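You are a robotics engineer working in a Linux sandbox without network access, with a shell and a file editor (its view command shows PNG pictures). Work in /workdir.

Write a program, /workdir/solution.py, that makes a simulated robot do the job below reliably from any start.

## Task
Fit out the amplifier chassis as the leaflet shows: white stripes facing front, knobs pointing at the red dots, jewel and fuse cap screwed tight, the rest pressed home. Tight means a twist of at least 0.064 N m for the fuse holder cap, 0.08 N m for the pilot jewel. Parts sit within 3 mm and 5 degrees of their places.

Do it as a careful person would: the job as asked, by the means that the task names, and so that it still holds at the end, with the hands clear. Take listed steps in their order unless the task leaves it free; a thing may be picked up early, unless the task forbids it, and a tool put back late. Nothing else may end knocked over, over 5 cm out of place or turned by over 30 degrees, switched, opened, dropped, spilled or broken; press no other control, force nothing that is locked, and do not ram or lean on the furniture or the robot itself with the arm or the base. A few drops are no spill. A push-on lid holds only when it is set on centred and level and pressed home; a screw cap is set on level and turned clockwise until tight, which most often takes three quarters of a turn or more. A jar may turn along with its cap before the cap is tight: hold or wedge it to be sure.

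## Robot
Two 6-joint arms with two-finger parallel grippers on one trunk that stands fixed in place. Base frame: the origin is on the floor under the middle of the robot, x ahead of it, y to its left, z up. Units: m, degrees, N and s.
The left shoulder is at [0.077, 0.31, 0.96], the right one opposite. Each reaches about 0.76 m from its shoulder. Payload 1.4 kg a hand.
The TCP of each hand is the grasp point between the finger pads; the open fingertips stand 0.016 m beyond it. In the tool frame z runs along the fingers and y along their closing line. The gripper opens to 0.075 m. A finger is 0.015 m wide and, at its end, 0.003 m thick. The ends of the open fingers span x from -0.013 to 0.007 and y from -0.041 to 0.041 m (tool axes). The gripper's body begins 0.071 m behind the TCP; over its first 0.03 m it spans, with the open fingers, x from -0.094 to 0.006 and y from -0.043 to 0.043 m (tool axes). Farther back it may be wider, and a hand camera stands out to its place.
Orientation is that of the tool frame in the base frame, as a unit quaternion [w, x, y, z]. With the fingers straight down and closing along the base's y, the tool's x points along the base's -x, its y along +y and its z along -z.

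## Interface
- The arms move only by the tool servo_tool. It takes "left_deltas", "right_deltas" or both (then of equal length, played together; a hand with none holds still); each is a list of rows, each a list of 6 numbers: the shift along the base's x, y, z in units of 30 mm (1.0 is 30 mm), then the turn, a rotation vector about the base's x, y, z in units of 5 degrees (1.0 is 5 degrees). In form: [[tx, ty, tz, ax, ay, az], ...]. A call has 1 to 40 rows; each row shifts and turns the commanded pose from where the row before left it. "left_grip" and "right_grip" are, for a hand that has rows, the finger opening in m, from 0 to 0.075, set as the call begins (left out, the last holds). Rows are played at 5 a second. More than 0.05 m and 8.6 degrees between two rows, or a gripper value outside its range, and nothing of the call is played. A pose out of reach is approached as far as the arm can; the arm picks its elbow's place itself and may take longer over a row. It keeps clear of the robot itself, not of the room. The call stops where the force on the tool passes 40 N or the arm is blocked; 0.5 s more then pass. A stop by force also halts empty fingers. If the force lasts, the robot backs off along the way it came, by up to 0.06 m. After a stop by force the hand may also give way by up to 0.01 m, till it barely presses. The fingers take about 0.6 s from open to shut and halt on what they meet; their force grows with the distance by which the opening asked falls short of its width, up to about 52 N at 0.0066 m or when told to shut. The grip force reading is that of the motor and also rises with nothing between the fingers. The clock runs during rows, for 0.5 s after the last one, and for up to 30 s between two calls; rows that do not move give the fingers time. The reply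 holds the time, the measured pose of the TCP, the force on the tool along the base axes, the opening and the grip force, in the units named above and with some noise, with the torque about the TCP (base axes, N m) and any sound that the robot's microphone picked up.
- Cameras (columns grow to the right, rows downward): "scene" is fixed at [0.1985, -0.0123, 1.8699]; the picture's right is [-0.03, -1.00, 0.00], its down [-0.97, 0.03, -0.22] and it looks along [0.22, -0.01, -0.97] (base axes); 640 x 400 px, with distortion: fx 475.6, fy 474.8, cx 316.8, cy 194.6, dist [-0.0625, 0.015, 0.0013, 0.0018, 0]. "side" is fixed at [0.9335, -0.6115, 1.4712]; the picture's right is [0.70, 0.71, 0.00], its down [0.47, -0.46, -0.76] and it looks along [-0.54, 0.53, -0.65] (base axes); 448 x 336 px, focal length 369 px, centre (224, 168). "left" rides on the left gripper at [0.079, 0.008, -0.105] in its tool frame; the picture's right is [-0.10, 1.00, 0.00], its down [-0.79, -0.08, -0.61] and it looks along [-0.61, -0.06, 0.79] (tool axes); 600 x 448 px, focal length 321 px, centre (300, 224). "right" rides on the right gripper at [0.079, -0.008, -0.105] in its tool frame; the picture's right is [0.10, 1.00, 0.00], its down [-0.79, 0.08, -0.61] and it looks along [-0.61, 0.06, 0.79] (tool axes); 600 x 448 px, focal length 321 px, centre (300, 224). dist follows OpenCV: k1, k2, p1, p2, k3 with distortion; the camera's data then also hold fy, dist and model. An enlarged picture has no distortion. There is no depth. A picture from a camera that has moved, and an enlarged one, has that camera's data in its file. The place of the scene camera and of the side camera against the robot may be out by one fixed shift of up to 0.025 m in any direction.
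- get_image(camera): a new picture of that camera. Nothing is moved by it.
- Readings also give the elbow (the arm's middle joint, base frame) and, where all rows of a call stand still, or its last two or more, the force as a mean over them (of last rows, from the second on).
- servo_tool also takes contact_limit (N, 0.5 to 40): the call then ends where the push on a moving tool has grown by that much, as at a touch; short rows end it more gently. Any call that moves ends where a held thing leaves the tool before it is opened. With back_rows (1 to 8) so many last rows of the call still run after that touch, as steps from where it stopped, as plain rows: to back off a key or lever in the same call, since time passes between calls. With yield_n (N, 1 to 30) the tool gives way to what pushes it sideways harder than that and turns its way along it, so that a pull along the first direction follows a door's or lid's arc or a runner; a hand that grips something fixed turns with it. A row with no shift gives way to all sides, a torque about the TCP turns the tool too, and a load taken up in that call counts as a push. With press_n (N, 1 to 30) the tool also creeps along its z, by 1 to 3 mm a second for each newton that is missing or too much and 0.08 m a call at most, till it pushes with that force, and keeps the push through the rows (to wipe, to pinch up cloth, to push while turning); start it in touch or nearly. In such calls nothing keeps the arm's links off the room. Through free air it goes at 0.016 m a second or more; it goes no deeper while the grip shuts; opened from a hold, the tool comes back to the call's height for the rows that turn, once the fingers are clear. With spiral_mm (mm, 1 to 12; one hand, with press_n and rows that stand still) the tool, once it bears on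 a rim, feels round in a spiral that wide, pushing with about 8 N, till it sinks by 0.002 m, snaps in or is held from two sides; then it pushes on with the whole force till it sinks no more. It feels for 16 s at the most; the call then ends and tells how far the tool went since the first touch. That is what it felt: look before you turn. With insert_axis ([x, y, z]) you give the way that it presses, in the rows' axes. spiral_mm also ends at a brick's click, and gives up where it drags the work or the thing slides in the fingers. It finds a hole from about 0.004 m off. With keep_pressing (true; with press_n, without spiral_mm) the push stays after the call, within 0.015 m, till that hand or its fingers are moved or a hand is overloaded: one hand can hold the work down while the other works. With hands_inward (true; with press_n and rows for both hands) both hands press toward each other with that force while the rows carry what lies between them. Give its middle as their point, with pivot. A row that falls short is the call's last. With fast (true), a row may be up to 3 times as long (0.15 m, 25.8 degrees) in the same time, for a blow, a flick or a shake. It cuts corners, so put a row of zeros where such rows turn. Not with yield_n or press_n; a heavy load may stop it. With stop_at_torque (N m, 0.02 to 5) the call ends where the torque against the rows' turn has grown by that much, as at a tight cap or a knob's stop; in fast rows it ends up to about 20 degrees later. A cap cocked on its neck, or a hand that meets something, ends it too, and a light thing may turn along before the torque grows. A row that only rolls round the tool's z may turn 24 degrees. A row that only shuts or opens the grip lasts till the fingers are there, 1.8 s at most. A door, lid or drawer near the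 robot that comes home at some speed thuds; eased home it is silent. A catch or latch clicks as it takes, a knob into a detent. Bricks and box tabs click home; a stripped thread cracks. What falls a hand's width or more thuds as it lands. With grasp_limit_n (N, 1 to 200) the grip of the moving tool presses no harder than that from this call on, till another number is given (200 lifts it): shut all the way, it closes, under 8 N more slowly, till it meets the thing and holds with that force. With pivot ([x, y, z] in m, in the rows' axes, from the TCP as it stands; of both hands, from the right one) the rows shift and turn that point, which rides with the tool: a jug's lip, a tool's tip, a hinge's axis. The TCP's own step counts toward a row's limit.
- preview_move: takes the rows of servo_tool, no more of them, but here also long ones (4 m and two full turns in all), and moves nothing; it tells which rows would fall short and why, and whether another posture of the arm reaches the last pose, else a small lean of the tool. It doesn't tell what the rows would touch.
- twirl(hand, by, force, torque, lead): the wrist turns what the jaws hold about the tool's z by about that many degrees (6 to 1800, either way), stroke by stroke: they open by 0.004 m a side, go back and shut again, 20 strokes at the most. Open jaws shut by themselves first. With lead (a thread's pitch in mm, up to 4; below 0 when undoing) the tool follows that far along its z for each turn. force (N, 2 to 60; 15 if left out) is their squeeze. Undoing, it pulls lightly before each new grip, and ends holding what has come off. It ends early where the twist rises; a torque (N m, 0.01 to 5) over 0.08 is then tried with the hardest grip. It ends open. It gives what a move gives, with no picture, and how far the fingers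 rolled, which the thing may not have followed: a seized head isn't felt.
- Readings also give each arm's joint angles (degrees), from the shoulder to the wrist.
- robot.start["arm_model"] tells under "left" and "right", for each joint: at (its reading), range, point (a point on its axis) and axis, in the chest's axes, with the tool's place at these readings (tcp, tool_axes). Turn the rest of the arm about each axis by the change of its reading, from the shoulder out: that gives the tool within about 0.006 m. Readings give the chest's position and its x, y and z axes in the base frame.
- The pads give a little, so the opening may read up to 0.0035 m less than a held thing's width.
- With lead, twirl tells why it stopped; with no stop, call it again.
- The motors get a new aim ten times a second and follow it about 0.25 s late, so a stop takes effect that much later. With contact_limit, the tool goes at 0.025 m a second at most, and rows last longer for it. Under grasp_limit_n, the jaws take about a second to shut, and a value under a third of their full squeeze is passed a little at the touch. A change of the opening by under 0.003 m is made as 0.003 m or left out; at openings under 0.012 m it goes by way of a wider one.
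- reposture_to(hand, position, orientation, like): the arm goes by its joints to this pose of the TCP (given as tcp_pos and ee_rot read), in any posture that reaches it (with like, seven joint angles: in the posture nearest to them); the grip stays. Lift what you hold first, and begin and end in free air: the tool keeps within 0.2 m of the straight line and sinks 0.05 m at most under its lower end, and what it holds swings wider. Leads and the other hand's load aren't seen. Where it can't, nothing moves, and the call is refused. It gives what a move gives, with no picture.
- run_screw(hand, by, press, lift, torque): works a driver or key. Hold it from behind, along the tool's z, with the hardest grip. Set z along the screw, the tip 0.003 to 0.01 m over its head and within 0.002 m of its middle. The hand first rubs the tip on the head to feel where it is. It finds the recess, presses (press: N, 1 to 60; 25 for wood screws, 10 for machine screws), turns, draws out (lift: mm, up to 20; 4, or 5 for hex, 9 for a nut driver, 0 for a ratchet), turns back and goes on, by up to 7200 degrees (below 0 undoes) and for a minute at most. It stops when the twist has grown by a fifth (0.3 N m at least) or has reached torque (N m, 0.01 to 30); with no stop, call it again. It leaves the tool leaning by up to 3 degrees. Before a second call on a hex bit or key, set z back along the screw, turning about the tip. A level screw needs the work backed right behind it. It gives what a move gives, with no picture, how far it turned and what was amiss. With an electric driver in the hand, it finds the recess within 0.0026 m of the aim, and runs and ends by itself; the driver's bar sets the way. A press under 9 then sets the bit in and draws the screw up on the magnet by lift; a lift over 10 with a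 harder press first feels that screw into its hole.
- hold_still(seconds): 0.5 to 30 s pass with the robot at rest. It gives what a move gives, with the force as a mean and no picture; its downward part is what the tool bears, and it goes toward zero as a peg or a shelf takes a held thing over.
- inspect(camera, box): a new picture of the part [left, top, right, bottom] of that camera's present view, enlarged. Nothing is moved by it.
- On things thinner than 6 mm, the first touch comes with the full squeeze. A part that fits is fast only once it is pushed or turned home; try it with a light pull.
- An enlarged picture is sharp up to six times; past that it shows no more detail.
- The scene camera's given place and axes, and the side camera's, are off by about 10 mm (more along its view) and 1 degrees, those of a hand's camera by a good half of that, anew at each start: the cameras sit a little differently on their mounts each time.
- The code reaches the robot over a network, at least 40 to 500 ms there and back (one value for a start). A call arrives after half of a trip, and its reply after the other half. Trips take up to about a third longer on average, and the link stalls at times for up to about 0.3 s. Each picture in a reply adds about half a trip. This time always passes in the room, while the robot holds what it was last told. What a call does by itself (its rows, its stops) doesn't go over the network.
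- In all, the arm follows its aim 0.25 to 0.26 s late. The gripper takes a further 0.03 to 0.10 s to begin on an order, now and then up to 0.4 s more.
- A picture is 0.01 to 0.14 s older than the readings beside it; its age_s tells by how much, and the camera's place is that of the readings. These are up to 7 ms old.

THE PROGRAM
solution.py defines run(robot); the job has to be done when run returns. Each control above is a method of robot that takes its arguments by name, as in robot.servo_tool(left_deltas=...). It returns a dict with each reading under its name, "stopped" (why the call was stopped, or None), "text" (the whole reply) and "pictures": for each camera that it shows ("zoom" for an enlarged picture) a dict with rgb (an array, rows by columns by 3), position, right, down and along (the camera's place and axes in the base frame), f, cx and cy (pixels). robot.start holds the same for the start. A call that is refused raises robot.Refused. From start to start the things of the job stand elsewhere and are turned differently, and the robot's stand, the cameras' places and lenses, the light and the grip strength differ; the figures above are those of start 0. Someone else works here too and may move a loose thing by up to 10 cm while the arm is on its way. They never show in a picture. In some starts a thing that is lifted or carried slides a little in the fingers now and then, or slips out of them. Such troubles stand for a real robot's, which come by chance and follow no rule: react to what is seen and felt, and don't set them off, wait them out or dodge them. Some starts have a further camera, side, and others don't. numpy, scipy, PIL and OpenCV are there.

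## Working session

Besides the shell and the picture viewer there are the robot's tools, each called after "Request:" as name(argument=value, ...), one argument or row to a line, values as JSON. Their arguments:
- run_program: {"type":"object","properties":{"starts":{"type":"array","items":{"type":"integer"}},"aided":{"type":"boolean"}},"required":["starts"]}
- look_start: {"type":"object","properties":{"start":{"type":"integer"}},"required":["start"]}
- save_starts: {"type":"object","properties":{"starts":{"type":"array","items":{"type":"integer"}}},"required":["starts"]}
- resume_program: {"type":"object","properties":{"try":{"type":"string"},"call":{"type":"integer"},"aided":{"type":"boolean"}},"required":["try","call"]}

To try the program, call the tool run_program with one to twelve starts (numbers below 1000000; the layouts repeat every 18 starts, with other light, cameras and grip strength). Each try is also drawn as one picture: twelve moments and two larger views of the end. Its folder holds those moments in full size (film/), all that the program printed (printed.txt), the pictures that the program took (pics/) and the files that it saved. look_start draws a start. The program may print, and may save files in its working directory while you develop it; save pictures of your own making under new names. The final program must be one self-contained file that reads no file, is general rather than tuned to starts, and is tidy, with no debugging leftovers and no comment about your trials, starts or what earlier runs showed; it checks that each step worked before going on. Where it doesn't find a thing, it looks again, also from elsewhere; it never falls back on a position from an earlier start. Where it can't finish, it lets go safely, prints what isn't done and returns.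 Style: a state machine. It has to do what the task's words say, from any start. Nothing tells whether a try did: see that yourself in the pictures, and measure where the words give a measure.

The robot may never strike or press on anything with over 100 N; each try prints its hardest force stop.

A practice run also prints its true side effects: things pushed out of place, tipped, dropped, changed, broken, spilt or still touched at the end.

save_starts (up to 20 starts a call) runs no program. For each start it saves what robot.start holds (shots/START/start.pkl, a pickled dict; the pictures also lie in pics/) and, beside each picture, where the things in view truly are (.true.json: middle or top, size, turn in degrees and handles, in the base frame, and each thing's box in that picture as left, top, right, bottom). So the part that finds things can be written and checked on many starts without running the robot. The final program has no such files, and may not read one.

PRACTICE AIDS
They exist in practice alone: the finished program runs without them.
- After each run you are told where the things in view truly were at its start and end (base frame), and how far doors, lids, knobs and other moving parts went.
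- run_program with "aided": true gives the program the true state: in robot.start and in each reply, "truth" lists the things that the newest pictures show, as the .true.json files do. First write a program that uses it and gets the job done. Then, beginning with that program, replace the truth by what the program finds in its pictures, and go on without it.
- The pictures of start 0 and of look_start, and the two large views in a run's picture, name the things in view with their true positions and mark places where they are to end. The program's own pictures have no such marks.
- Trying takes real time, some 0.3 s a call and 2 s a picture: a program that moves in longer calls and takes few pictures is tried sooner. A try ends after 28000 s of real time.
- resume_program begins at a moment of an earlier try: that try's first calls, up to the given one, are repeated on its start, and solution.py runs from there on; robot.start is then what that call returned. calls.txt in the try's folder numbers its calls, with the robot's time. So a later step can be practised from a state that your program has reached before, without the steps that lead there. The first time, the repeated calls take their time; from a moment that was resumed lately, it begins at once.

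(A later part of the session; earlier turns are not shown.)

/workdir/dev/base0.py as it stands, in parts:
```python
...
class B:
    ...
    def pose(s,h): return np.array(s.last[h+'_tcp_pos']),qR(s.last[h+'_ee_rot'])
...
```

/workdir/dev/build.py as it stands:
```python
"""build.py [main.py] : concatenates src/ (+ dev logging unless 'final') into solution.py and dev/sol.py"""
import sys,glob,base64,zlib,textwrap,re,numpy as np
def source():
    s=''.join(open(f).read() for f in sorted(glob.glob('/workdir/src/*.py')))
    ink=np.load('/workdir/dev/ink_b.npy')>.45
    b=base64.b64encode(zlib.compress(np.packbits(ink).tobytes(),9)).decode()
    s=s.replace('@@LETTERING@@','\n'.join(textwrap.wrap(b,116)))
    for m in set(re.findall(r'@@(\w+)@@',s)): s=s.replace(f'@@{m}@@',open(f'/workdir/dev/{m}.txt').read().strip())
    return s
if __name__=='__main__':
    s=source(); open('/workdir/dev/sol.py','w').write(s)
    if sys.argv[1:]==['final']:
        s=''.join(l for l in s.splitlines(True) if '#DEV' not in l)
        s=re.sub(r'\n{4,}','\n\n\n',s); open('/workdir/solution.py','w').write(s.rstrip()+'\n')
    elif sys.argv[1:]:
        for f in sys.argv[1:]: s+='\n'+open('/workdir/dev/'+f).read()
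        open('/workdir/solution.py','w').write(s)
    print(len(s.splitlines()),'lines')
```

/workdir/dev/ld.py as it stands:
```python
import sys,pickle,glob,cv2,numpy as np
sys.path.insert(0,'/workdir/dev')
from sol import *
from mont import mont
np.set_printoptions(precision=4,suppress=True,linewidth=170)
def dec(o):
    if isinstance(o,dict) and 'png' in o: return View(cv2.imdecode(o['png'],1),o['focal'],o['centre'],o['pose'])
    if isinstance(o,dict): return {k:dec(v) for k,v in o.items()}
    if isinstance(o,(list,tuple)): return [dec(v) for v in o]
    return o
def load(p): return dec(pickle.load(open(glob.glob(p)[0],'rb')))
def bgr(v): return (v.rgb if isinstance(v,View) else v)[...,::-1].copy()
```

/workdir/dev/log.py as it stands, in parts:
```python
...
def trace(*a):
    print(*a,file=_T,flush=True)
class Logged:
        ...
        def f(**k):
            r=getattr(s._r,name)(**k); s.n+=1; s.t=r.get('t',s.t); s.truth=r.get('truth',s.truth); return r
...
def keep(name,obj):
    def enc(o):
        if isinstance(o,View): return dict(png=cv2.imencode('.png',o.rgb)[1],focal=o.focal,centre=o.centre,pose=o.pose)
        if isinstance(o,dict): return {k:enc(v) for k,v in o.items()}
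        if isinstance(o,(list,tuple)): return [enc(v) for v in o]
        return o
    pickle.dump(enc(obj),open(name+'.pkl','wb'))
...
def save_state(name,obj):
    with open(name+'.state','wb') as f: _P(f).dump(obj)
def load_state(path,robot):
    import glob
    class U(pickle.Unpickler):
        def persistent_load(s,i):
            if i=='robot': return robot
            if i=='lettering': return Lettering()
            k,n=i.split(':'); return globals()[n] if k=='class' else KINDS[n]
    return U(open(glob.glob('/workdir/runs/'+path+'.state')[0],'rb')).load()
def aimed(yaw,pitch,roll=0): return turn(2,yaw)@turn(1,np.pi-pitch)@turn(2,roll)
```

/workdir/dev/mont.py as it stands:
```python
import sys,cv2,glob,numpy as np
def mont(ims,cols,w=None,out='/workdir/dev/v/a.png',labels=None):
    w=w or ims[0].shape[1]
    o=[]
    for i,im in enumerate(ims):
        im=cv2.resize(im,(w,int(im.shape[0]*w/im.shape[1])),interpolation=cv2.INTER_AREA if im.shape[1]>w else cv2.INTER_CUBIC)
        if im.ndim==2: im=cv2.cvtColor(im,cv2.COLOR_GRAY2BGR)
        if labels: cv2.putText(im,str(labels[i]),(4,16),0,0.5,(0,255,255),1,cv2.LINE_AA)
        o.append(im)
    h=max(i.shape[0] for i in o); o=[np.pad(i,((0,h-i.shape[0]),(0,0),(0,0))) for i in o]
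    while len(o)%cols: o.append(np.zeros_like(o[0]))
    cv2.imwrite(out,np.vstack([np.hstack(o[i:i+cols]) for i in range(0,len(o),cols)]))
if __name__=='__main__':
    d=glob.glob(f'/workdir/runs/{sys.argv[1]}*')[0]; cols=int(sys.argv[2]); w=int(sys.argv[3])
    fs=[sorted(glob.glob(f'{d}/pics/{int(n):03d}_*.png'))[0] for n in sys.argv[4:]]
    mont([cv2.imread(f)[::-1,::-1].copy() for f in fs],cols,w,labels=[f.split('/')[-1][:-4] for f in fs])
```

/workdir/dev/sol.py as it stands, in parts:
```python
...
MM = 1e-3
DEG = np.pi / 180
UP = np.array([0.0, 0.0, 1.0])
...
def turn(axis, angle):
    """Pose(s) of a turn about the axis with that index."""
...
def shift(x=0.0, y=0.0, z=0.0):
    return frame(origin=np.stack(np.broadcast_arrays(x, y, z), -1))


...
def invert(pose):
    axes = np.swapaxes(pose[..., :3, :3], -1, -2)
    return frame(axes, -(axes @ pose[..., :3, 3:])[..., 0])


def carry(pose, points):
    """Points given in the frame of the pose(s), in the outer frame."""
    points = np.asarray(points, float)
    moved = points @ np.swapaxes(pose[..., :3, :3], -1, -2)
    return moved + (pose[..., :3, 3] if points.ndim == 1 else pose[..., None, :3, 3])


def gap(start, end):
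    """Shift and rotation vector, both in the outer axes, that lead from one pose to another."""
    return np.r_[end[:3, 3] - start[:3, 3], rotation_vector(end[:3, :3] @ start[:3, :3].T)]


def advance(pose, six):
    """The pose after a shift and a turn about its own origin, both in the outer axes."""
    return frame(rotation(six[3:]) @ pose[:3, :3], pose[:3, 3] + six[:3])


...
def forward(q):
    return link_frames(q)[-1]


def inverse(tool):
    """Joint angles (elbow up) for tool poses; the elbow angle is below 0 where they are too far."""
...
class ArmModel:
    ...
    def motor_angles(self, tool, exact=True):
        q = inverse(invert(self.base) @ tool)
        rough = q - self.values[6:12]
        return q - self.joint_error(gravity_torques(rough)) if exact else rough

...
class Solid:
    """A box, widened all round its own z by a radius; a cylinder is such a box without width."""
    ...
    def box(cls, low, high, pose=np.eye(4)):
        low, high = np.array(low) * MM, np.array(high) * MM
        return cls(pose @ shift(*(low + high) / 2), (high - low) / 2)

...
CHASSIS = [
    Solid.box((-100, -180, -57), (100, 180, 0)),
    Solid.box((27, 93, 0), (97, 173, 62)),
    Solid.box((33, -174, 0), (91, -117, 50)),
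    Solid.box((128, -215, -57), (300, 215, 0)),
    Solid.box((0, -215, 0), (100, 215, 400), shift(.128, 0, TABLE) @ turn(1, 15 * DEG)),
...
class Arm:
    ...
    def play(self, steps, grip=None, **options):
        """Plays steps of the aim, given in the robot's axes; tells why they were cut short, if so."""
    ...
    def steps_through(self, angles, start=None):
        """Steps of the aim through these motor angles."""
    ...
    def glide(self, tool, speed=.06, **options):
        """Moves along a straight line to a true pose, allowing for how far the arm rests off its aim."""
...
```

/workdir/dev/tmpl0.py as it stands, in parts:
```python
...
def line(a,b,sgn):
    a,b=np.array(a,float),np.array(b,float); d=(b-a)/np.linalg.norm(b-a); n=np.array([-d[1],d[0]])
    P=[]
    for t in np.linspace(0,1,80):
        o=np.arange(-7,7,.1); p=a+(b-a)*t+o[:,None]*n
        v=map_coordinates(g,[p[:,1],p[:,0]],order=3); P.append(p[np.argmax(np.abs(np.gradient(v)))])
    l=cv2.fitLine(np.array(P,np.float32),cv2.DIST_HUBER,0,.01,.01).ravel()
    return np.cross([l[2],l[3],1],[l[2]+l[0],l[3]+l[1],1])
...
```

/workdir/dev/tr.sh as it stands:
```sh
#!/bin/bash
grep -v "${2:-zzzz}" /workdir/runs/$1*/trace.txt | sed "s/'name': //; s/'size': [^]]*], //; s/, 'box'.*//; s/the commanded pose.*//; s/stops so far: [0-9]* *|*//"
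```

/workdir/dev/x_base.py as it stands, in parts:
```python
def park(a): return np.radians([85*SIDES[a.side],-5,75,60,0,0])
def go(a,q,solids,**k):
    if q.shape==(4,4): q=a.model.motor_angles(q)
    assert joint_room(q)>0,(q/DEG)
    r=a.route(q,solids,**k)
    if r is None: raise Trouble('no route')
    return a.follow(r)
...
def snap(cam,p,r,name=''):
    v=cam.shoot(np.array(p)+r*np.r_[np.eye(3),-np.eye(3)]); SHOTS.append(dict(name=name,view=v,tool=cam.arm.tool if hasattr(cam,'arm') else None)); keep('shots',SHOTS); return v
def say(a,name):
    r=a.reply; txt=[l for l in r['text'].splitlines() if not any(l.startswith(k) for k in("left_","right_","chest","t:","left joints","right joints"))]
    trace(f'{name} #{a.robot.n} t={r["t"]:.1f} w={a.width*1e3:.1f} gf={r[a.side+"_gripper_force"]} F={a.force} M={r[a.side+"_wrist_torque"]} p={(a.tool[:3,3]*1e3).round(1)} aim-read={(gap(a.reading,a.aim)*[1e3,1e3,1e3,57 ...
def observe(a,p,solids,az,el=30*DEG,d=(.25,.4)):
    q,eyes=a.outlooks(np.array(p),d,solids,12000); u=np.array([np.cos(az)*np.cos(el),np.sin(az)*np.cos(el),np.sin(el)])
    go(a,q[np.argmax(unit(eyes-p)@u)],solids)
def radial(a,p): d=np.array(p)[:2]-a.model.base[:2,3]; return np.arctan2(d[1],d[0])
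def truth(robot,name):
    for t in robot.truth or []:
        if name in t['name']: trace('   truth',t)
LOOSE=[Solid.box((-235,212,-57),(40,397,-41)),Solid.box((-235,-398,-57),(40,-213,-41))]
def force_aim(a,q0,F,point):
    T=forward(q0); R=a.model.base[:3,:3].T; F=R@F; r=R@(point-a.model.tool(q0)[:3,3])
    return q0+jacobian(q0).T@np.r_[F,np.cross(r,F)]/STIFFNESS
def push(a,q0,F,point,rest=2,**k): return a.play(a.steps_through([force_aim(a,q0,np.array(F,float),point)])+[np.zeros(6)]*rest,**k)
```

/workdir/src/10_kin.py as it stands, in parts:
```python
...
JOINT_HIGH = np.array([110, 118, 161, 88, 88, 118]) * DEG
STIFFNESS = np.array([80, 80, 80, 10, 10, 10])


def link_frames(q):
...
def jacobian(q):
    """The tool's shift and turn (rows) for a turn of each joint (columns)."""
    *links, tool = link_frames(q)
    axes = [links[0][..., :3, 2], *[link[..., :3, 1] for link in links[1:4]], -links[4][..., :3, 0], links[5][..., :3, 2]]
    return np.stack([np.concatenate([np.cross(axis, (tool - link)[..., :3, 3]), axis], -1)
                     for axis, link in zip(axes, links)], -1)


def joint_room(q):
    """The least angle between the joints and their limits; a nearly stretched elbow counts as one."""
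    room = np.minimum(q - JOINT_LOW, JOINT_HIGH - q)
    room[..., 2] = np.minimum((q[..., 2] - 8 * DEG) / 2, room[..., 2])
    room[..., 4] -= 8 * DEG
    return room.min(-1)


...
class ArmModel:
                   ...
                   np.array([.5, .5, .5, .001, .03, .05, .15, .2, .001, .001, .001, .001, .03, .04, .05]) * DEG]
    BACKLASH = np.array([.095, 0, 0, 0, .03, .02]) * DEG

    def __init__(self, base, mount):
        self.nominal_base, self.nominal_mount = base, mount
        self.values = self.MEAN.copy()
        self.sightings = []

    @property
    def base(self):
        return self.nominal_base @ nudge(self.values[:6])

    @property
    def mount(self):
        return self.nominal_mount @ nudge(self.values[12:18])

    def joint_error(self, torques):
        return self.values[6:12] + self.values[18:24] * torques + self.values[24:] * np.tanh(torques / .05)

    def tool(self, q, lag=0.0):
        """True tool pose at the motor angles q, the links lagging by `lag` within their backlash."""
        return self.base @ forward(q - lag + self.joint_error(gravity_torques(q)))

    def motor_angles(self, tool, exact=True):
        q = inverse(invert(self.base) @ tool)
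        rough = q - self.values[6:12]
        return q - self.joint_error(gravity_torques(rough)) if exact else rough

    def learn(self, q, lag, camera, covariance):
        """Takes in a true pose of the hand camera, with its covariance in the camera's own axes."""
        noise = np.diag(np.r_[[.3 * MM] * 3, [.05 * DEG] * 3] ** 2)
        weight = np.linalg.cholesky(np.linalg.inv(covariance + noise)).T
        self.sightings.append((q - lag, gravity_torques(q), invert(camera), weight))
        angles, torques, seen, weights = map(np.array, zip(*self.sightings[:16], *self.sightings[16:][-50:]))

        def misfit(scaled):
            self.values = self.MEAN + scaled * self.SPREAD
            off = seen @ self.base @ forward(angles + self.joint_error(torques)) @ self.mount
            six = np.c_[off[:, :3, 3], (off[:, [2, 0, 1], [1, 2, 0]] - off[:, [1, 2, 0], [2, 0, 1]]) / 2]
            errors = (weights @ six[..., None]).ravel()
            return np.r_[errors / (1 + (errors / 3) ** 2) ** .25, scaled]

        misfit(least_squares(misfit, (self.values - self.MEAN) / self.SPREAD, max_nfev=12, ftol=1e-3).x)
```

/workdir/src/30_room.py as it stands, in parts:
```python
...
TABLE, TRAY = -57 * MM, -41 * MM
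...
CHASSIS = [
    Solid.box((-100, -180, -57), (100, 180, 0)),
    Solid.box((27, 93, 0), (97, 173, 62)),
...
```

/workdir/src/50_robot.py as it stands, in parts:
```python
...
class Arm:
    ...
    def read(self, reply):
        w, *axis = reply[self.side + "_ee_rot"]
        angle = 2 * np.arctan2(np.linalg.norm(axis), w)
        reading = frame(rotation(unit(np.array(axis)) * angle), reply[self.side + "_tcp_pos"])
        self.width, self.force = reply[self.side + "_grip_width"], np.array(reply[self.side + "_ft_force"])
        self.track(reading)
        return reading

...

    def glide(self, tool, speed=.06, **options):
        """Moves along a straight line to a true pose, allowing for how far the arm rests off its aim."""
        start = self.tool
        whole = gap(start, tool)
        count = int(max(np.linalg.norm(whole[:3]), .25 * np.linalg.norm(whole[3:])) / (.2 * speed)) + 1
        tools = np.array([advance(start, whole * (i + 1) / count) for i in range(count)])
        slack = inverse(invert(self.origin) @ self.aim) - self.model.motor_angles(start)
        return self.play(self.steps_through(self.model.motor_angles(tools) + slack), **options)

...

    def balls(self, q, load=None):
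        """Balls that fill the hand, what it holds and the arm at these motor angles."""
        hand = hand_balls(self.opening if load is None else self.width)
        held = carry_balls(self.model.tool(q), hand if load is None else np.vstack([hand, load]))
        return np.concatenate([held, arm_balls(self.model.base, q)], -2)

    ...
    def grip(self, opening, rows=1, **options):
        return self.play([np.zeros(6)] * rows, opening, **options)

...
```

```bash
cd /workdir && dev/tr.sh 011 681
```

```text
F10 #135 t=159.2 w=27.7 gf=51.7 F=[-2.6  1.3  8.9] M=[0.04, 0.15, -0.01] p=[ 59.8 -11.9  50.9] aim-read=[-30.2  14.1 -64.2   3.9   9.   -0.1] 
   truth {'power tube', 'centre': [0.645, 0.037, 0.845], 'yaw': -90.0, 'tilt': 0, 'foot_top_z': [0.8, 0.889]}
pull #138 t=161.4 w=27.7 gf=52.1 F=[-2.2  0.4 -1.9] M=[0.0, 0.03, -0.01] p=[ 61.5 -13.8  58.4] aim-read=[10.5 -2.7 18.5 -1.6 -3.4  0. ] 
   truth {'power tube', 'centre': [0.646, 0.037, 0.849], 'yaw': -90.0, 'tilt': 0, 'foot_top_z': [0.804, 0.893]}
F12 #142 t=164.4 w=27.7 gf=51.9 F=[-3.7  0.8 12.9] M=[0.06, 0.19, -0.04] p=[ 59.9 -12.8  50.5] aim-read=[-33.3  15.5 -72.6   4.1   9.7  -0.1] 
   truth {'power tube', 'centre': [0.646, 0.037, 0.845], 'yaw': -90.0, 'tilt': 0, 'foot_top_z': [0.8, 0.889]}
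pull #145 t=166.7 w=27.7 gf=51.6 F=[ 1.3  0.2 -0.2] M=[0.05, 0.04, 0.04] p=[ 61.9 -12.3  55.9] aim-read=[10.1 -4.2 21.  -1.5 -3.5  0.1] 
   truth {'power tube', 'centre': [0.646, 0.037, 0.846], 'yaw': -90.0, 'tilt': 0, 'foot_top_z': [0.801, 0.891]}
F14 #149 t=169.7 w=27.7 gf=52.0 F=[-7.6  4.  13.2] M=[0.09, 0.21, -0.01] p=[ 60.4 -12.5  49.8] aim-read=[-34.5  16.1 -79.1   4.4   9.8   0.1] 
   truth {'power tube', 'centre': [0.646, 0.037, 0.845], 'yaw': -90.0, 'tilt': 1, 'foot_top_z': [0.8, 0.889]}
pull #152 t=171.9 w=27.7 gf=52.0 F=[-1.5  2.1 -1. ] M=[0.02, 0.05, -0.02] p=[ 61.6 -13.4  55.4] aim-read=[10.3 -3.5 21.6 -1.3 -3.4  0.1] 
   truth {'power tube', 'centre': [0.646, 0.037, 0.845], 'yaw': -90.0, 'tilt': 0, 'foot_top_z': [0.801, 0.89]}
F16 #156 t=175.0 w=27.7 gf=51.7 F=[-6.4  3.5 14.7] M=[0.17, 0.27, 0.05] p=[ 60.3 -11.8  49.7] aim-read=[-33.5  14.9 -84.5   4.6  10.4   0.1] 
   truth {'power tube', 'centre': [0.646, 0.037, 0.845], 'yaw': -90.0, 'tilt': 0, 'foot_top_z': [0.8, 0.889]}
pull #159 t=177.3 w=27.7 gf=52.2 F=[-1.7  1.2 -1.6] M=[0.0, 0.03, 0.0] p=[ 62.  -13.9  58. ] aim-read=[ 9.9 -2.9 19.  -1.4 -3.   0.2] 
   truth {'power tube', 'centre': [0.646, 0.037, 0.848], 'yaw': -90.0, 'tilt': 1, 'foot_top_z': [0.803, 0.893]}
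F18 #163 t=180.3 w=27.7 gf=51.6 F=[-14.7   5.9  17.4] M=[-0.06, -0.09, -0.03] p=[ 60.1 -12.8  48.4] aim-read=[-30.   15.  -87.    3.8   9.    0.1] heard: snap
   truth {'power tube', 'centre': [0.646, 0.037, 0.844], 'yaw': -90.0, 'tilt': 1, 'foot_top_z': [0.799, 0.889]}
pull #166 t=182.9 w=27.7 gf=52.3 F=[-2.2  0.2 -2. ] M=[-0.06, -0.15, 0.0] p=[ 60.8 -13.3  53.4] aim-read=[10.9 -3.9 23.5 -1.6 -3.7 -0.1] 
   truth {'power tube', 'centre': [0.645, 0.038, 0.844], 'yaw': -90.0, 'tilt': 0, 'foot_top_z': [0.799, 0.888]}
F20 #170 t=186.1 w=27.7 gf=51.4 F=[-14.6   6.5  18.9] M=[-0.16, -0.04, -0.04] p=[ 59.6 -12.7  48.4] aim-read=[-24.1  12.6 -88.5   3.4   7.4  -0.1] 
   truth {'power tube', 'centre': [0.645, 0.038, 0.844], 'yaw': -90.0, 'tilt': 0, 'foot_top_z': [0.799, 0.888]}
pull #173 t=188.6 w=27.7 gf=52.8 F=[-0.7  0.6 -3. ] M=[-0.08, -0.14, 0.03] p=[ 60.8 -13.2  53.5] aim-read=[11.4 -2.9 23.5 -1.4 -3.2 -0. ] 
   truth {'power tube', 'centre': [0.645, 0.038, 0.844], 'yaw': -90.0, 'tilt': 0, 'foot_top_z': [0.799, 0.888]}
F23 #177 t=191.8 w=27.7 gf=51.7 F=[-15.    7.1  21.9] M=[-0.12, 0.02, 0.01] p=[ 59.5 -12.3  48. ] aim-read=[ -29.8   12.7 -101.6    3.9    9.1   -0.3] 
   truth {'power tube', 'centre': [0.645, 0.038, 0.844], 'yaw': -90.0, 'tilt': 0, 'foot_top_z': [0.799, 0.888]}
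pull #180 t=194.3 w=27.7 gf=51.3 F=[ 5.9 -2.4 -2.7] M=[-0.02, 0.03, 0.07] p=[ 61.1 -12.4  54.3] aim-read=[11.4 -3.  22.7 -1.4 -3.3 -0. ] 
   truth {'power tube', 'centre': [0.645, 0.038, 0.844], 'yaw': -90.0, 'tilt': 0, 'foot_top_z': [0.799, 0.888]}
```

```bash
cd /workdir && tail -1 runs/011_start0/calls.txt; cat > dev/x5.py <<'E'
def run(robot):
    robot=Logged(robot); S=load_state('010_start0/in',robot); robot.n=182; A,B=S['arms']; G=S['G']
    sock=np.array([.06,-.012,.0125]); az=radial(A,sock); u=np.array([np.cos(az),np.sin(az),0])
    q0=A.q.copy(); A.aim=A.origin@forward(force_aim(A,q0,np.array([0,0,-1.]),sock))
    def tell(n): say(A,n); trace('     dq',((inverse(invert(A.origin)@A.aim)-A.q)/DEG).round(1))
    for inc,Fs in ((0,(9,10,11,12)),(20,(13,14,15,16,17,18)),(33,(20,22,24,26,28,30))):
        for F in Fs:
            st=push(A,q0,F*(u*np.tan(inc*DEG)-UP),sock,4); tell(f'inc{inc} F{F}')
            if st: break
        push(A,q0,(0,0,0),sock,0)
    for opt in (dict(),dict(fast=True),dict(yield_n=30),dict(press_n=20,insert_axis=[0,0,-1])):
        push(A,q0,(0,0,-8),sock,0)
        try: st=push(A,q0,(0,0,-20),sock,0,**opt); tell(f'pulse {opt}')
        except robot.Refused as e: trace('refused',e)
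        if 'press_n' in opt: break
        push(A,q0,(0,0,0),sock,0); tell('back')
    snap(B.camera,sock+(0,0,.01),.04,'end'); truth(robot,'power')
E
python3 dev/build.py log.py x_base.py x5.py
```

```text
182 195.3 s servo_tool
870 lines
```

Request:
resume_program(
  try="011_start0",
  call=182,
)

```text
start 0: the program ran to its end; ended at 233 s after 28 calls; force stops 0; side effects: ta power1 is still touched; picture: runs/012_start0/film.png
truly, at the start (base frame, m): mains fuse middle [0.463, -0.195, 0.761], turned -90.0 degrees; rectifier tube middle [0.415, 0.473, 0.758], turned -171.0 degrees; power tube middle [0.681, 0.33, 0.755], turned -14.0 degrees; power tube middle [0.503, 0.31, 0.791], turned -90.0 degrees; preamp tube middle [0.413, 0.415, 0.779], turned -90.0 degrees; preamp tube middle [0.339, 0.452, 0.75], turned 62.0 degrees; preamp tube middle [0.636, 0.457, 0.75], turned 100.0 degrees; tube shield middle [0.597, -0.23, 0.77], turned -65.0 degrees; tube shield middle [0.695, -0.286, 0.754], turned 127.0 degrees; tube shield middle [0.472, -0.409, 0.754], turned 22.0 degrees; can capacitor middle [0.503, 0.4, 0.786], turned -90.0 degrees; pilot bulb middle [0.463, -0.275, 0.76], turned -90.0 degrees; fuse holder cap middle [0.388, -0.233, 0.766], turned 76.0 degrees; pilot jewel middle [0.403, -0.3, 0.772], turned -90.0 degrees; pointer knob middle [0.525, -0.195, 0.765], turned -90.0 degrees; pointer knob middle [0.525, -0.255, 0.765], turned -90.0 degrees
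truly, at the end (base frame, m): rectifier tube middle [0.415, 0.473, 0.758], turned -171.0 degrees; power tube middle [0.681, 0.33, 0.755], turned -14.0 degrees; power tube middle [0.645, 0.038, 0.844], turned -90.0 degrees; preamp tube middle [0.413, 0.415, 0.779], turned -90.0 degrees; preamp tube middle [0.339, 0.452, 0.75], turned 62.0 degrees; preamp tube middle [0.636, 0.457, 0.75], turned 100.0 degrees; tube shield middle [0.597, -0.23, 0.77], turned -65.0 degrees; tube shield middle [0.695, -0.286, 0.754], turned 127.0 degrees; tube shield middle [0.472, -0.409, 0.754], turned 22.0 degrees; can capacitor middle [0.503, 0.4, 0.786], turned -90.0 degrees; pilot bulb middle [0.463, -0.275, 0.76], turned -90.0 degrees; fuse holder cap middle [0.388, -0.233, 0.766], turned 76.0 degrees; pilot jewel middle [0.403, -0.3, 0.772], turned -90.0 degrees; pointer knob middle [0.525, -0.195, 0.765], turned -90.0 degrees; pointer knob middle [0.525, -0.255, 0.765], turned -90.0 degrees; pointer knob middle [0.525, -0.315, 0.765], turned -90.0 degrees
```

```bash
cd /workdir && dev/tr.sh 012 681 | sed 's/w=.*F=/F=/; s/M=[^]]*]//' | paste - - 
```

```text
inc0 F9 #183 t=197.1 F=[-0.7 -0.4  9.4]  p=[ 59.1 -11.3  49.3] aim-read=[-45.5  20.  -72.2   5.6  12.8  -0.2] 	     dq [ 0.   3.9  2.2  7.9 -0.3  0.1]
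inc0 F10 #184 t=199.1 F=[0.2 0.9 2. ]  p=[ 60.9 -12.3  52.5] aim-read=[0. 0. 0. 0. 0. 0.]  stopped in row 5 (left hand): the arm was blocked; 	     dq [0. 0. 0. 0. 0. 0.]
inc20 F13 #186 t=201.8 F=[-8.1  1.9 12.8]  p=[ 59.5 -11.4  48.8] aim-read=[-41.4  17.2 -80.8   5.   11.4  -0.3] 	     dq [-0.1  4.8  3.1  4.5 -0.2  0.2]
inc20 F14 #187 t=203.5 F=[-6.8  1.9 13.6]  p=[ 59.4 -11.3  48.5] aim-read=[-44.8  19.1 -86.6   5.4  12.2  -0.2] 	     dq [-0.   5.2  3.4  4.7 -0.2  0.1]
inc20 F15 #188 t=205.0 F=[-5.4  1.9 14.9]  p=[ 59.3 -11.3  48.3] aim-read=[-48.7  20.6 -92.4   5.8  13.2  -0.3] 	     dq [-0.   5.6  3.5  5.2 -0.2  0.2]
inc20 F16 #189 t=206.6 F=[-7.3  2.9 16.1]  p=[ 59.  -11.2  47.8] aim-read=[-52.3  22.3 -97.8   6.2  13.9  -0.4] 	     dq [-0.   5.9  3.9  5.4 -0.2  0.3]
inc20 F17 #190 t=208.1 F=[-5.7  2.3 17.7]  p=[ 58.8 -11.1  47.8] aim-read=[ -55.8   24.4 -103.7    6.6   14.9   -0.3] 	     dq [ 0.   6.4  4.   5.9 -0.2  0.2]
inc20 F18 #191 t=209.7 F=[-8.5  3.5 17.6]  p=[ 58.8 -10.7  47.4] aim-read=[ -59.7   26.1 -109.1    6.9   15.7   -0.4] 	     dq [ 0.   6.7  4.3  6.1 -0.3  0.3]
inc33 F20 #193 t=212.9 F=[-14.3   6.3  20.2]  p=[ 59.9 -11.5  47.6] aim-read=[-34.1  13.9 -95.5   4.4   9.7  -0.4] 	     dq [-0.1  7.2  2.7  0.7 -0.2  0.3]
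inc33 F22 #194 t=214.5 F=[-13.8   5.4  20.7]  p=[ 59.7 -11.4  47.2] aim-read=[ -38.1   16.1 -104.8    4.8   10.7   -0.4] 	     dq [-0.   8.   2.8  0.9 -0.2  0.3]
inc33 F24 #195 t=216.1 F=[-16.8   7.4  23.9]  p=[ 59.6 -11.4  46.8] aim-read=[ -42.5   18.  -113.9    5.2   11.5   -0.4] 	     dq [-0.   8.5  3.6  0.4 -0.2  0.4]
inc33 F26 #196 t=217.6 F=[-15.1   6.9  25.4]  p=[ 59.5 -11.3  46.4] aim-read=[ -47.    19.9 -123.     5.6   12.5   -0.5] 	     dq [-0.1  9.3  3.8  0.6 -0.2  0.4]
inc33 F28 #197 t=218.8 F=[ 1.6 -1.5  2. ]  p=[ 60.8 -11.6  51.9] aim-read=[0. 0. 0. 0. 0. 0.]  stopped in row 4 (left hand): the arm was blocked; 	     dq [0. 0. 0. 0. 0. 0.]
pulse {} #200 t=222.2 F=[-5.3  2.8 -2.3]  p=[ 60.8 -11.8  52. ] aim-read=[0. 0. 0. 0. 0. 0.]  stopped in row 3 (left hand): the arm was blocked; 	     dq [0. 0. 0. 0. 0. 0.]
back #201 t=222.9 F=[ 6.5 -3.8 -1.4]  p=[ 60.9 -11.7  52.7] aim-read=[-0.2 -0.8  0.7 -0.  -0.7 -0.6] 	     dq [-0.1 -0.5  1.3 -1.3 -0.2  0.5]
pulse {'fast': True} #203 t=225.8 F=[-5.8  3.7 -2. ]  p=[ 60.9 -12.4  52.2] aim-read=[0. 0. 0. 0. 0. 0.]  stopped in row 3 (left hand): the arm was blocked; 	     dq [0. 0. 0. 0. 0. 0.]
back #204 t=226.5 F=[ 3.5 -1.9  1.3]  p=[ 60.6 -12.4  52.5] aim-read=[ 0.4  0.5  0.9 -0.2 -0.8 -0.5] 	     dq [ 0.1 -0.7  1.6 -1.7 -0.4  0.5]
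pulse {'yield_n': 30} #206 t=229.3 F=[-5.   2.2 -1.8]  p=[ 60.6 -12.6  51.9] aim-read=[0. 0. 0. 0. 0. 0.]  stopped in row 3 (left hand): the arm was blocked; 	     dq [0. 0. 0. 0. 0. 0.]
back #207 t=230.1 F=[ 4.1 -3.1  0.5]  p=[ 60.5 -12.5  52.5] aim-read=[ 0.2 -0.1  0.9  0.1 -0.6 -0.7] 	     dq [ 0.  -0.4  0.9 -1.  -0.4  0.7]
pulse {'press_n': 20, 'insert_axis': [0, 0, -1]} #209 t=232.7 F=[-2.   2.  -2.6]  p=[ 60.3 -12.6  52.1] aim-read=[0. 0. 0. 0. 0. 0.]  stopped in row 3 (left hand): the arm was blocked; 	     dq [0. 0. 0. 0. 0. 0.]
```

```bash
cd /workdir && cat > dev/x6.py <<'E'
def run(robot):
    robot=Logged(robot); S=load_state('007_start0/cal',robot); robot.n=S['n']; A,B=S['arms']
    solids=CHASSIS+LOOSE+[Solid.box((-300,230,-57),(150,600,45))]; D=[]; rng=np.random.default_rng(1)
    aimq=lambda:inverse(invert(A.origin)@A.aim)
    def rec(tag,q,T): D.append(dict(tag=tag,aim=aimq(),q=A.q,goal=q,err=gap(A.tool,T),t=A.reply['t']))
    def rows(qs): A.play(A.steps_through(qs))
    BAND=np.array([.4,.5,.45,.9,.6,.4])*DEG
    for k in range(8):
        p=np.r_[rng.uniform((-.08,-.1),(.06,.12)),.07]; T=shift(*p)@aimed(radial(A,p)+rng.uniform(-.3,.3),rng.uniform(52,60)*DEG); q=A.model.motor_angles(T)
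        for mode in ('plain','slow','dither','dither2'):
            go(A,shift(*rng.uniform(-.03,.03,2),.04)@T,solids)
            if mode=='slow': A.glide(shift(z=.008)@T,.06); A.glide(T,.012)
            elif mode=='plain': A.glide(T)
            elif mode=='dither': rows([(q+A.q)/2,q]+[q+BAND*f*(-1)**i for i,f in enumerate(np.linspace(1.6,.2,8))]+[q])
            else: rows([(q+A.q)/2,q]+[q+BAND*f*(-1)**i for i,f in enumerate(np.linspace(1.3,.3,5)) for _ in (0,1)]+[q])
            rec(mode+'0',q,T)
            for i in range(1,5):
                e=q-A.q
                if mode in('plain','slow'): rows([aimq()+e*(.5 if mode=='plain' else .8)])
                else:
                    c=aimq()+e*.8; rows([c+BAND*f*(-1)**i for i,f in enumerate((.9,.7,.5,.3))]+[c])
                rec(mode+str(i),q,T)
    keep('D',D)
E
python3 dev/build.py log.py x_base.py x6.py
```

```text
876 lines
```

Request:
resume_program(
  try="007_start0",
  call=111,
)

```text
start 0: the program ran to its end; ended at 403 s after 200 calls; force stops 0; side effects: none; picture: runs/013_start0/film.png
truly, at the start (base frame, m): mains fuse middle [0.463, -0.195, 0.761], turned -90.0 degrees; rectifier tube middle [0.415, 0.473, 0.758], turned -171.0 degrees; power tube middle [0.681, 0.33, 0.755], turned -14.0 degrees; power tube middle [0.503, 0.31, 0.791], turned -90.0 degrees; preamp tube middle [0.413, 0.415, 0.779], turned -90.0 degrees; preamp tube middle [0.339, 0.452, 0.75], turned 62.0 degrees; preamp tube middle [0.636, 0.457, 0.75], turned 100.0 degrees; tube shield middle [0.597, -0.23, 0.77], turned -65.0 degrees; tube shield middle [0.695, -0.286, 0.754], turned 127.0 degrees; tube shield middle [0.472, -0.409, 0.754], turned 22.0 degrees; can capacitor middle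 [0.503, 0.4, 0.786], turned -90.0 degrees; pilot bulb middle [0.463, -0.275, 0.76], turned -90.0 degrees; fuse holder cap middle [0.388, -0.233, 0.766], turned 76.0 degrees; pilot jewel middle [0.403, -0.3, 0.772], turned -90.0 degrees; pointer knob middle [0.525, -0.195, 0.765], turned -90.0 degrees; pointer knob middle [0.525, -0.255, 0.765], turned -90.0 degrees
truly, at the end (base frame, m): rectifier tube middle [0.415, 0.473, 0.758], turned -171.0 degrees; power tube middle [0.681, 0.33, 0.755], turned -14.0 degrees; power tube middle [0.503, 0.31, 0.791], turned -90.0 degrees; preamp tube middle [0.413, 0.415, 0.779], turned -90.0 degrees; preamp tube middle [0.339, 0.452, 0.75], turned 62.0 degrees; preamp tube middle [0.636, 0.457, 0.75], turned 100.0 degrees; tube shield middle [0.597, -0.23, 0.77], turned -65.0 degrees; tube shield middle [0.695, -0.286, 0.754], turned 127.0 degrees; tube shield middle [0.472, -0.409, 0.754], turned 22.0 degrees; can capacitor middle [0.503, 0.4, 0.786], turned -90.0 degrees; pilot bulb middle [0.463, -0.275, 0.76], turned -90.0 degrees; fuse holder cap middle [0.388, -0.233, 0.766], turned 76.0 degrees; pilot jewel middle [0.403, -0.3, 0.772], turned -90.0 degrees; pointer knob middle [0.525, -0.195, 0.765], turned -90.0 degrees; pointer knob middle [0.525, -0.255, 0.765], turned -90.0 degrees; pointer knob middle [0.525, -0.315, 0.765], turned -90.0 degrees
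```

```bash
cd /workdir/dev && python3 -c "
from ld import *
D=load('/workdir/runs/013*/D.pkl'); np.set_printoptions(precision=2)
for t in dict.fromkeys(d['tag'] for d in D):
    E=np.array([d['err'] for d in D if d['tag']==t]); Q=np.array([d['aim']-d['q'] for d in D if d['tag']==t])/DEG
    print(t,'rms mm',np.sqrt((E[:,:3]**2).mean(0))*1e3,'xy',np.sort(np.hypot(*E[:,:2].T))[[1,4,7]]*1e3,'aim-q',Q.mean(0),Q.std(0))
"
```

```text
plain0 rms mm [1.9  3.69 3.63] xy [1.97 3.95 7.04] aim-q [ 0.07  0.11  0.27 -0.29 -0.25  0.03] [0.09 0.24 0.51 0.4  0.19 0.14]
plain1 rms mm [1.66 2.77 2.63] xy [2.24 2.67 6.13] aim-q [ 0.06  0.06  0.31 -0.17 -0.23 -0.  ] [0.14 0.29 0.44 0.35 0.27 0.26]
plain2 rms mm [1.68 2.45 2.16] xy [2.   2.42 5.76] aim-q [ 0.05  0.07  0.23 -0.05 -0.23 -0.07] [0.21 0.36 0.3  0.43 0.21 0.18]
plain3 rms mm [1.59 1.25 2.09] xy [0.51 1.35 4.78] aim-q [ 0.01  0.06  0.25 -0.09 -0.24 -0.07] [0.18 0.35 0.43 0.47 0.26 0.19]
plain4 rms mm [1.53 1.1  1.71] xy [0.31 0.9  4.77] aim-q [ 0.03  0.13  0.18  0.04 -0.29 -0.1 ] [0.2  0.35 0.42 0.57 0.32 0.22]
slow0 rms mm [1.18 1.12 4.23] xy [0.4  1.06 3.42] aim-q [ 0.15  0.07  0.29 -0.46 -0.32  0.11] [0.14 0.38 0.47 0.49 0.22 0.14]
slow1 rms mm [0.83 1.22 3.8 ] xy [0.3 1.5 2.7] aim-q [ 0.17  0.14  0.25 -0.26 -0.35  0.08] [0.12 0.3  0.28 0.28 0.21 0.14]
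slow2 rms mm [0.76 0.72 1.81] xy [0.31 1.03 2.14] aim-q [ 0.15  0.14  0.22 -0.13 -0.27  0.04] [0.12 0.27 0.23 0.38 0.24 0.12]
slow3 rms mm [0.76 0.51 1.21] xy [0.41 0.61 2.02] aim-q [ 0.13  0.12  0.1   0.14 -0.19 -0.02] [0.14 0.28 0.29 0.43 0.23 0.09]
slow4 rms mm [0.72 0.52 1.28] xy [0.44 0.64 1.89] aim-q [ 0.13  0.09  0.11  0.21 -0.2  -0.03] [0.15 0.3  0.3  0.45 0.23 0.15]
dither0 rms mm [0.9  1.09 1.99] xy [0.61 1.33 2.42] aim-q [ 0.08 -0.14  0.16 -0.07 -0.17  0.03] [0.07 0.22 0.28 0.26 0.14 0.08]
dither1 rms mm [0.95 0.6  1.66] xy [0.76 1.26 1.53] aim-q [ 0.03 -0.07  0.07 -0.07 -0.11  0.05] [0.06 0.19 0.23 0.22 0.16 0.09]
dither2 rms mm [0.75 0.79 1.05] xy [0.5  0.92 2.02] aim-q [ 0.05  0.01 -0.09  0.22 -0.14  0.08] [0.12 0.19 0.2  0.27 0.1  0.08]
dither3 rms mm [0.99 1.06 1.58] xy [0.48 1.44 2.42] aim-q [ 0.09  0.02  0.08  0.02 -0.15  0.12] [0.09 0.22 0.24 0.2  0.25 0.08]
dither4 rms mm [0.64 1.14 0.84] xy [0.4  1.22 2.44] aim-q [ 0.14 -0.01  0.18  0.02 -0.11  0.09] [0.11 0.18 0.2  0.36 0.16 0.07]
dither20 rms mm [0.93 0.5  1.47] xy [0.47 1.02 1.42] aim-q [ 0.14  0.06  0.09 -0.22 -0.26 -0.02] [0.06 0.14 0.2  0.23 0.18 0.06]
dither21 rms mm [1.01 0.37 1.88] xy [0.68 1.01 1.73] aim-q [ 0.07 -0.02  0.07 -0.08 -0.19  0.04] [0.04 0.14 0.31 0.35 0.13 0.11]
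dither22 rms mm [0.98 0.65 0.91] xy [0.78 0.99 1.79] aim-q [-0.03 -0.06  0.15 -0.07 -0.06 -0.01] [0.08 0.1  0.3  0.25 0.14 0.11]
dither23 rms mm [1.07 0.91 1.37] xy [0.66 0.99 2.4 ] aim-q [ 0.1  -0.07  0.05  0.04 -0.16  0.02] [0.15 0.12 0.37 0.56 0.29 0.08]
dither24 rms mm [0.78 1.18 1.22] xy [0.77 1.5  2.06] aim-q [ 0.07 -0.08  0.17  0.08 -0.06 -0.  ] [0.12 0.05 0.32 0.42 0.23 0.1 ]
```

```bash
cd /workdir/dev && cat > plot.py <<'E'
import cv2,numpy as np
def scatter(sets,lim,size=400,title=''):
    im=np.full((size,size,3),255,np.uint8); (x0,x1),(y0,y1)=lim
    P=lambda x,y:(int((x-x0)/(x1-x0)*size),int((y1-y)/(y1-y0)*size))
    st=10**np.floor(np.log10(x1-x0))/2
    for v in np.arange(np.ceil(x0/st),x1/st)*st: cv2.line(im,P(v,y0),P(v,y1),(150,)*3 if abs(v)<1e-9 else (225,)*3)
    st=10**np.floor(np.log10(y1-y0))/2
    for v in np.arange(np.ceil(y0/st),y1/st)*st: cv2.line(im,P(x0,v),P(x1,v),(150,)*3 if abs(v)<1e-9 else (225,)*3)
    for (X,Y),c in zip(sets,[(0,0,255),(255,0,0),(0,160,0),(0,0,0)]):
        for x,y in zip(X,Y): cv2.circle(im,P(x,y),2,c,-1)
    cv2.putText(im,title,(4,14),0,.5,(0,0,0)); return im
E
python3 -c "
from ld import *; from plot import *
D=load('/workdir/runs/013*/D.pkl'); E=load('/workdir/runs/009*/D.pkl')
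def prs(D,f): return np.array([(b['aim']-a['q'],b['q']-a['q']) for a,b in zip(D,D[1:]) if f(b['tag'])])/DEG
P=prs(D,lambda t:t[:4] in('plai','slow') and t[-1]!='0'); Q=prs(E,lambda t:t in('sweep','jump'))
mont([scatter([(P[:,0,j],P[:,1,j]),(Q[:,0,j],Q[:,1,j])],((-1.5,1.5),(-1.5,1.5)),title='j%d'%j) for j in range(6)],3)
"
```

```text
(no output)
```

View /workdir/dev/v/a.png

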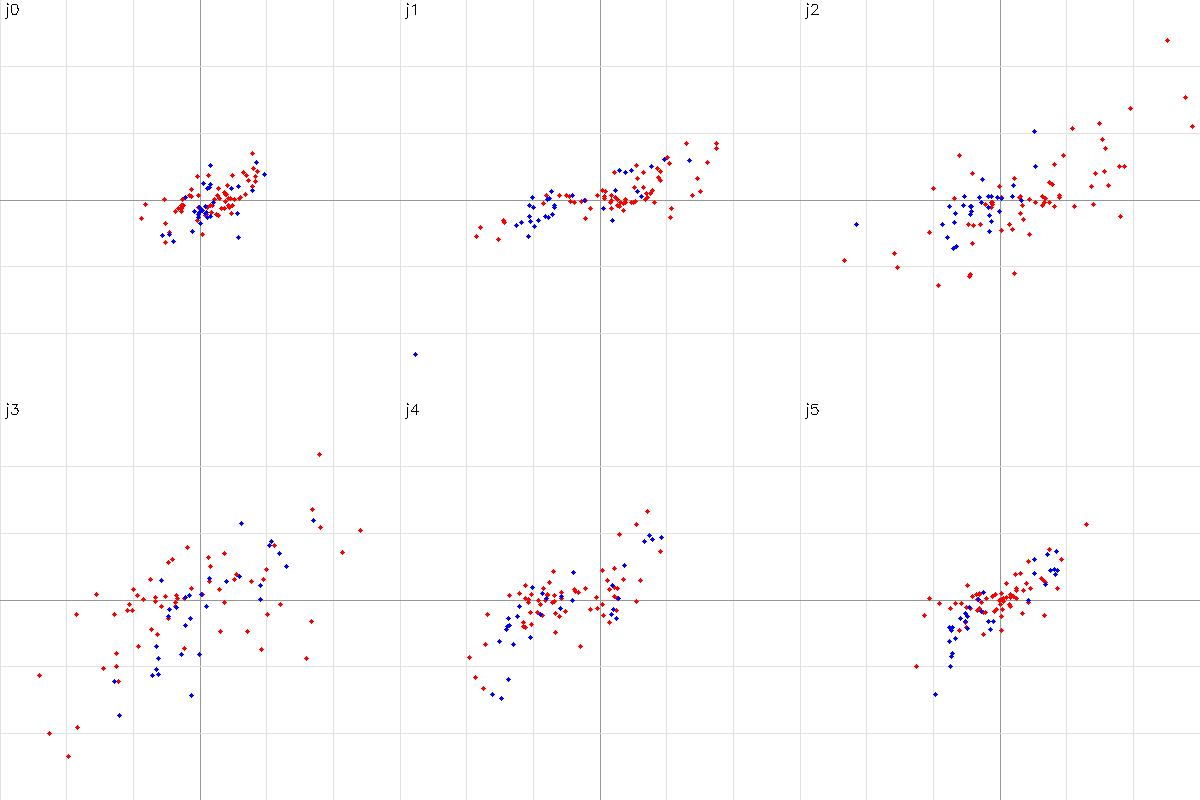

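```bash
cd /workdir && sed -i 's/^TABLE, TRAY = .*/TABLE, TRAY = -58 * MM, -42 * MM/; s/, -57), (/, -58), (/' src/30_room.py && python3 - <<'E'
p='/workdir/src/50_robot.py'; s=open(p).read()
a=s.index('    def glide('); b=s.index('    def balls(')
s=s[:a]+'''    @property
    def slack(self):
        """How far the joints rest off their aim."""
        return inverse(invert(self.origin) @ self.aim) - self.q

    def glide(self, tool, speed=.06, **options):
        """Moves along a straight line to a true pose."""
        start = self.tool
        whole = gap(start, tool)
        count = int(max(np.linalg.norm(whole[:3]), .25 * np.linalg.norm(whole[3:])) / (.2 * speed)) + 1
        tools = np.array([advance(start, whole * (i + 1) / count) for i in range(count)])
        return self.play(self.steps_through(self.model.motor_angles(tools)), **options)

    def step(self, motion, gain=.8, rows=1, **options):
        """Shifts the aim by a small motion of the true pose, keeping what the joints' friction holds back."""
        change = self.model.motor_angles(advance(self.tool, gain * motion)) - self.model.motor_angles(self.tool)
        return self.play(self.steps_through(self.q + self.slack + np.linspace(0, change, rows + 1)[1:]), **options)

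    def settle(self, tool, tolerance=.6 * MM, tries=5, upright=2.0):
        """Shifts the aim till the tool rests at a true pose; tells how far it is still off."""
        for attempt in range(tries + 1):
            off = gap(self.tool, tool)
            error = max(np.hypot(*off[:2]), abs(off[2]) / upright, .04 * np.linalg.norm(off[3:]))
            if error < tolerance or attempt == tries:
                trace("settle", attempt, (off[:3] / MM).round(1), (off[3:] / DEG).round(1))  #DEV
                return error
            self.step(off)

    def give(self, q, force, point):
        """How far the aim has to lie beyond the motor angles q for the hand to press with forces at a point."""
        axes, lever = self.model.base[:3, :3], point - self.model.tool(q)[:3, 3]
        return np.concatenate([force @ axes, np.cross(lever, force) @ axes], -1) @ jacobian(q) / STIFFNESS

    def thrust(self, q, force, point):
        """The most upright push with that downward part which the soft joints can give, if any."""
        lean = np.stack(np.meshgrid(*[np.linspace(-1, 1, 41)] * 2), -1).reshape(-1, 2)
        forces = force * np.c_[lean, -np.ones(len(lean))]
        give = self.give(q, forces, point)
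        able = (np.abs(give) < MOST_GIVE).all(1) & (np.linalg.norm(forces, axis=1) < 35) & (joint_room(q + give) > -3 * DEG)
        return forces[able][np.argmin(np.linalg.norm(lean[able], axis=1))] if able.any() else None

    def press(self, q, force, point, rest=1):
        return self.play(self.steps_through([q + self.give(q, np.array(force, float), point)]) + [np.zeros(6)] * rest)

'''+s[b:]
open(p,'w').write(s)
p='/workdir/src/10_kin.py'; s=open(p).read()
s=s.replace('''STIFFNESS = np.array([80, 80, 80, 10, 10, 10])
''','''STIFFNESS = np.array([80, 80, 80, 10, 10, 10])
MOST_GIVE = np.array([8.5, 9, 8.5, 7.5, 7.5, 7.5]) * DEG
''')
open(p,'w').write(s)
E
cat >> dev/x_base.py <<'E'
def rod(G,r,z0,z1): return np.c_[carry(G,[(0,0,z) for z in np.linspace(z0+r*.7,z1-r*.7,4)]),[r]*4]
def pick(A,P,az,th,s,w,solids,dz=0,**k):
    T=P@shift(z=s)@aimed(az,th*DEG)@shift(z=-dz)
    A.grip(w); go(A,T@shift(z=-.05),solids); A.glide(T@shift(z=-.004)); A.settle(T,.8*MM,3)
    A.grip(0,2,**k); say(A,'shut'); G=invert(A.tool)@P; G[1,3]=0
    A.glide(shift(z=.035)@A.tool); say(A,'lifted'); snap(A.camera,A.tool[:3,3],.045,'held'); return G
def tryin(A,B,G,S,depth,offs,name):
    "S: seated pose"
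    for o in offs:
        H=shift(o[0]*MM,o[1]*MM,depth+.003)@S@invert(G); A.glide(shift(z=.003)@H); A.settle(H,.5*MM,4); e0=(A.tool@G)[:3,3]-S[:3,3]
        if o==offs[-1] and B: snap(B.camera,S[:3,3]+(0,0,.015),.028,'hover')
        A.step(np.array([0,0,-depth-.007,0,0,0]),1,5); P=A.tool@G
        trace(name,'off',(e0*1e3).round(1),'-> end',((P[:3,3]-S[:3,3])*1e3).round(1),'F',A.force,'IN' if P[2,3]-S[2,3]<.002 else 'stuck')
    if B: snap(B.camera,S[:3,3]+(0,0,.015),.028,'in')
def home(A,B,point,name,Fs=range(4,28,2)):
    q0=A.q.copy()
    for F in Fs:
        f=A.thrust(q0,F,point)
        if f is None: trace('too much',F); break
        st=A.press(q0,f,point)
        if st or 'heard' in A.reply['text']: say(A,f'{name} F{F} {f}'); break
    else: say(A,'no snap')
    A.press(q0,(0,0,-1),point,0)
def release(A,w,back=.05): A.grip(w,2); A.glide(A.tool@shift(z=-back))
E
cat > dev/x7.py <<'E'
def run(robot):
    robot=Logged(robot); S=load_state('007_start0/cal',robot); robot.n=S['n']; A,B=S['arms']
    C=Solid.cylinder; st=dict(cap=C(shift(-.082,.35,TRAY),.018,0,.07),pre=C(shift(-.172,.365,TRAY),.011,0,.052),pw=C(shift(-.082,.26,TRAY),.016,0,.08))
    solids=lambda:CHASSIS+LOOSE+list(st.values())
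    offs=[(3,0),(0,-2),(-2,0),(0,1.3),(1.2,0),(0,0)]
    observe(B,(-.01,.07,.02),solids(),-110*DEG)
    for name,src,dst,az,th,s,r,L,depth in (('pre',(-.172,.365,-.047),(-.002,.02,.004),-10,48,.036,.0105,.057,.005),('cap',(-.082,.35,-.052),(-.012,.125,.002),-5,42,.045,.0175,.08,.01)):
        G=pick(A,shift(*src),az*DEG,th,s,2*r+.016,solids()); del st[name]; D=shift(*dst)
        if name=='pre': D=D@turn(2,-15*DEG)
        go(A,shift(z=.03)@D@invert(G),solids(),load=rod(G,r,0,L))
        tryin(A,B,G,D,depth,offs,name); home(A,B,np.array(dst)+(0,0,depth),name); release(A,2*r+.016); snap(B.camera,D[:3,3]+(0,0,.03),.045,'done'); truth(robot,name)
        st[name]=C(D,r,0,L)
    go(A,park(A),solids()); observe(A,(-.06,.05,.02),solids(),130*DEG)
    for name,src,dst,az,th,s,r,L,depth,dz in (('bulb',(-.122,-.325,-.051),(-.062,.075,.001),20,45,.019,.006,.026,.009,.009),('fuse',(-.122,-.245,-.053),(-.068,.15,-.008),20,52,.027,.003,.032,.018,.009)):
        G=pick(B,shift(*src),az*DEG,th,s,2*r+.016,solids(),dz); D=shift(*dst)@turn(2,radial(B,dst)-az*DEG)
        go(B,shift(z=.035)@D@invert(G),solids(),load=rod(G,r,0,L))
        tryin(B,A,G,D,depth,offs,name); home(B,A,np.array(dst)+(0,0,depth),name,range(2,20,2)); release(B,2*r+.016); snap(A.camera,D[:3,3]+(0,0,.01),.025,'done'); truth(robot,name)
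    S['n']=robot.n; S['st']=st; save_state('end',S)
E
python3 dev/build.py log.py x_base.py x7.py
```

```text
921 lines
```

Request:
resume_program(
  try="007_start0",
  call=111,
  aided=true,
)

```text
start 0: the program ran to its end; ended at 378 s after 241 calls; force stops 0; side effects: none; picture: runs/014_start0/film.png
truly, at the start (base frame, m): mains fuse middle [0.463, -0.195, 0.761], turned -90.0 degrees; rectifier tube middle [0.415, 0.473, 0.758], turned -171.0 degrees; power tube middle [0.681, 0.33, 0.755], turned -14.0 degrees; power tube middle [0.503, 0.31, 0.791], turned -90.0 degrees; preamp tube middle [0.413, 0.415, 0.779], turned -90.0 degrees; preamp tube middle [0.339, 0.452, 0.75], turned 62.0 degrees; preamp tube middle [0.636, 0.457, 0.75], turned 100.0 degrees; tube shield middle [0.597, -0.23, 0.77], turned -65.0 degrees; tube shield middle [0.695, -0.286, 0.754], turned 127.0 degrees; tube shield middle [0.472, -0.409, 0.754], turned 22.0 degrees; can capacitor middle [0.503, 0.4, 0.786], turned -90.0 degrees; pilot bulb middle [0.463, -0.275, 0.76], turned -90.0 degrees; fuse holder cap middle [0.388, -0.233, 0.766], turned 76.0 degrees; pilot jewel middle [0.403, -0.3, 0.772], turned -90.0 degrees; pointer knob middle [0.525, -0.195, 0.765], turned -90.0 degrees; pointer knob middle [0.525, -0.255, 0.765], turned -90.0 degrees
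truly, at the end (base frame, m): mains fuse middle [0.547, 0.19, 0.801], turned 20.0 degrees; rectifier tube middle [0.415, 0.473, 0.758], turned -171.0 degrees; power tube middle [0.681, 0.33, 0.755], turned -14.0 degrees; power tube middle [0.502, 0.31, 0.791], turned -90.0 degrees; preamp tube middle [0.551, 0.086, 0.81], turned -117.0 degrees; preamp tube middle [0.339, 0.452, 0.75], turned 62.0 degrees; preamp tube middle [0.636, 0.457, 0.75], turned 100.0 degrees; tube shield middle [0.596, -0.23, 0.77], turned -65.0 degrees; tube shield middle [0.695, -0.286, 0.754], turned 127.0 degrees; tube shield middle [0.472, -0.409, 0.754], turned 22.0 degrees; can capacitor middle [0.529, 0.148, 0.815], turned -88.0 degrees; pilot bulb middle [0.548, 0.105, 0.804], turned 66.0 degrees; fuse holder cap middle [0.388, -0.233, 0.766], turned 77.0 degrees; pilot jewel middle [0.403, -0.3, 0.772], turned -90.0 degrees; pointer knob middle [0.525, -0.195, 0.765], turned -90.0 degrees; pointer knob middle [0.525, -0.255, 0.765], turned -90.0 degrees
```

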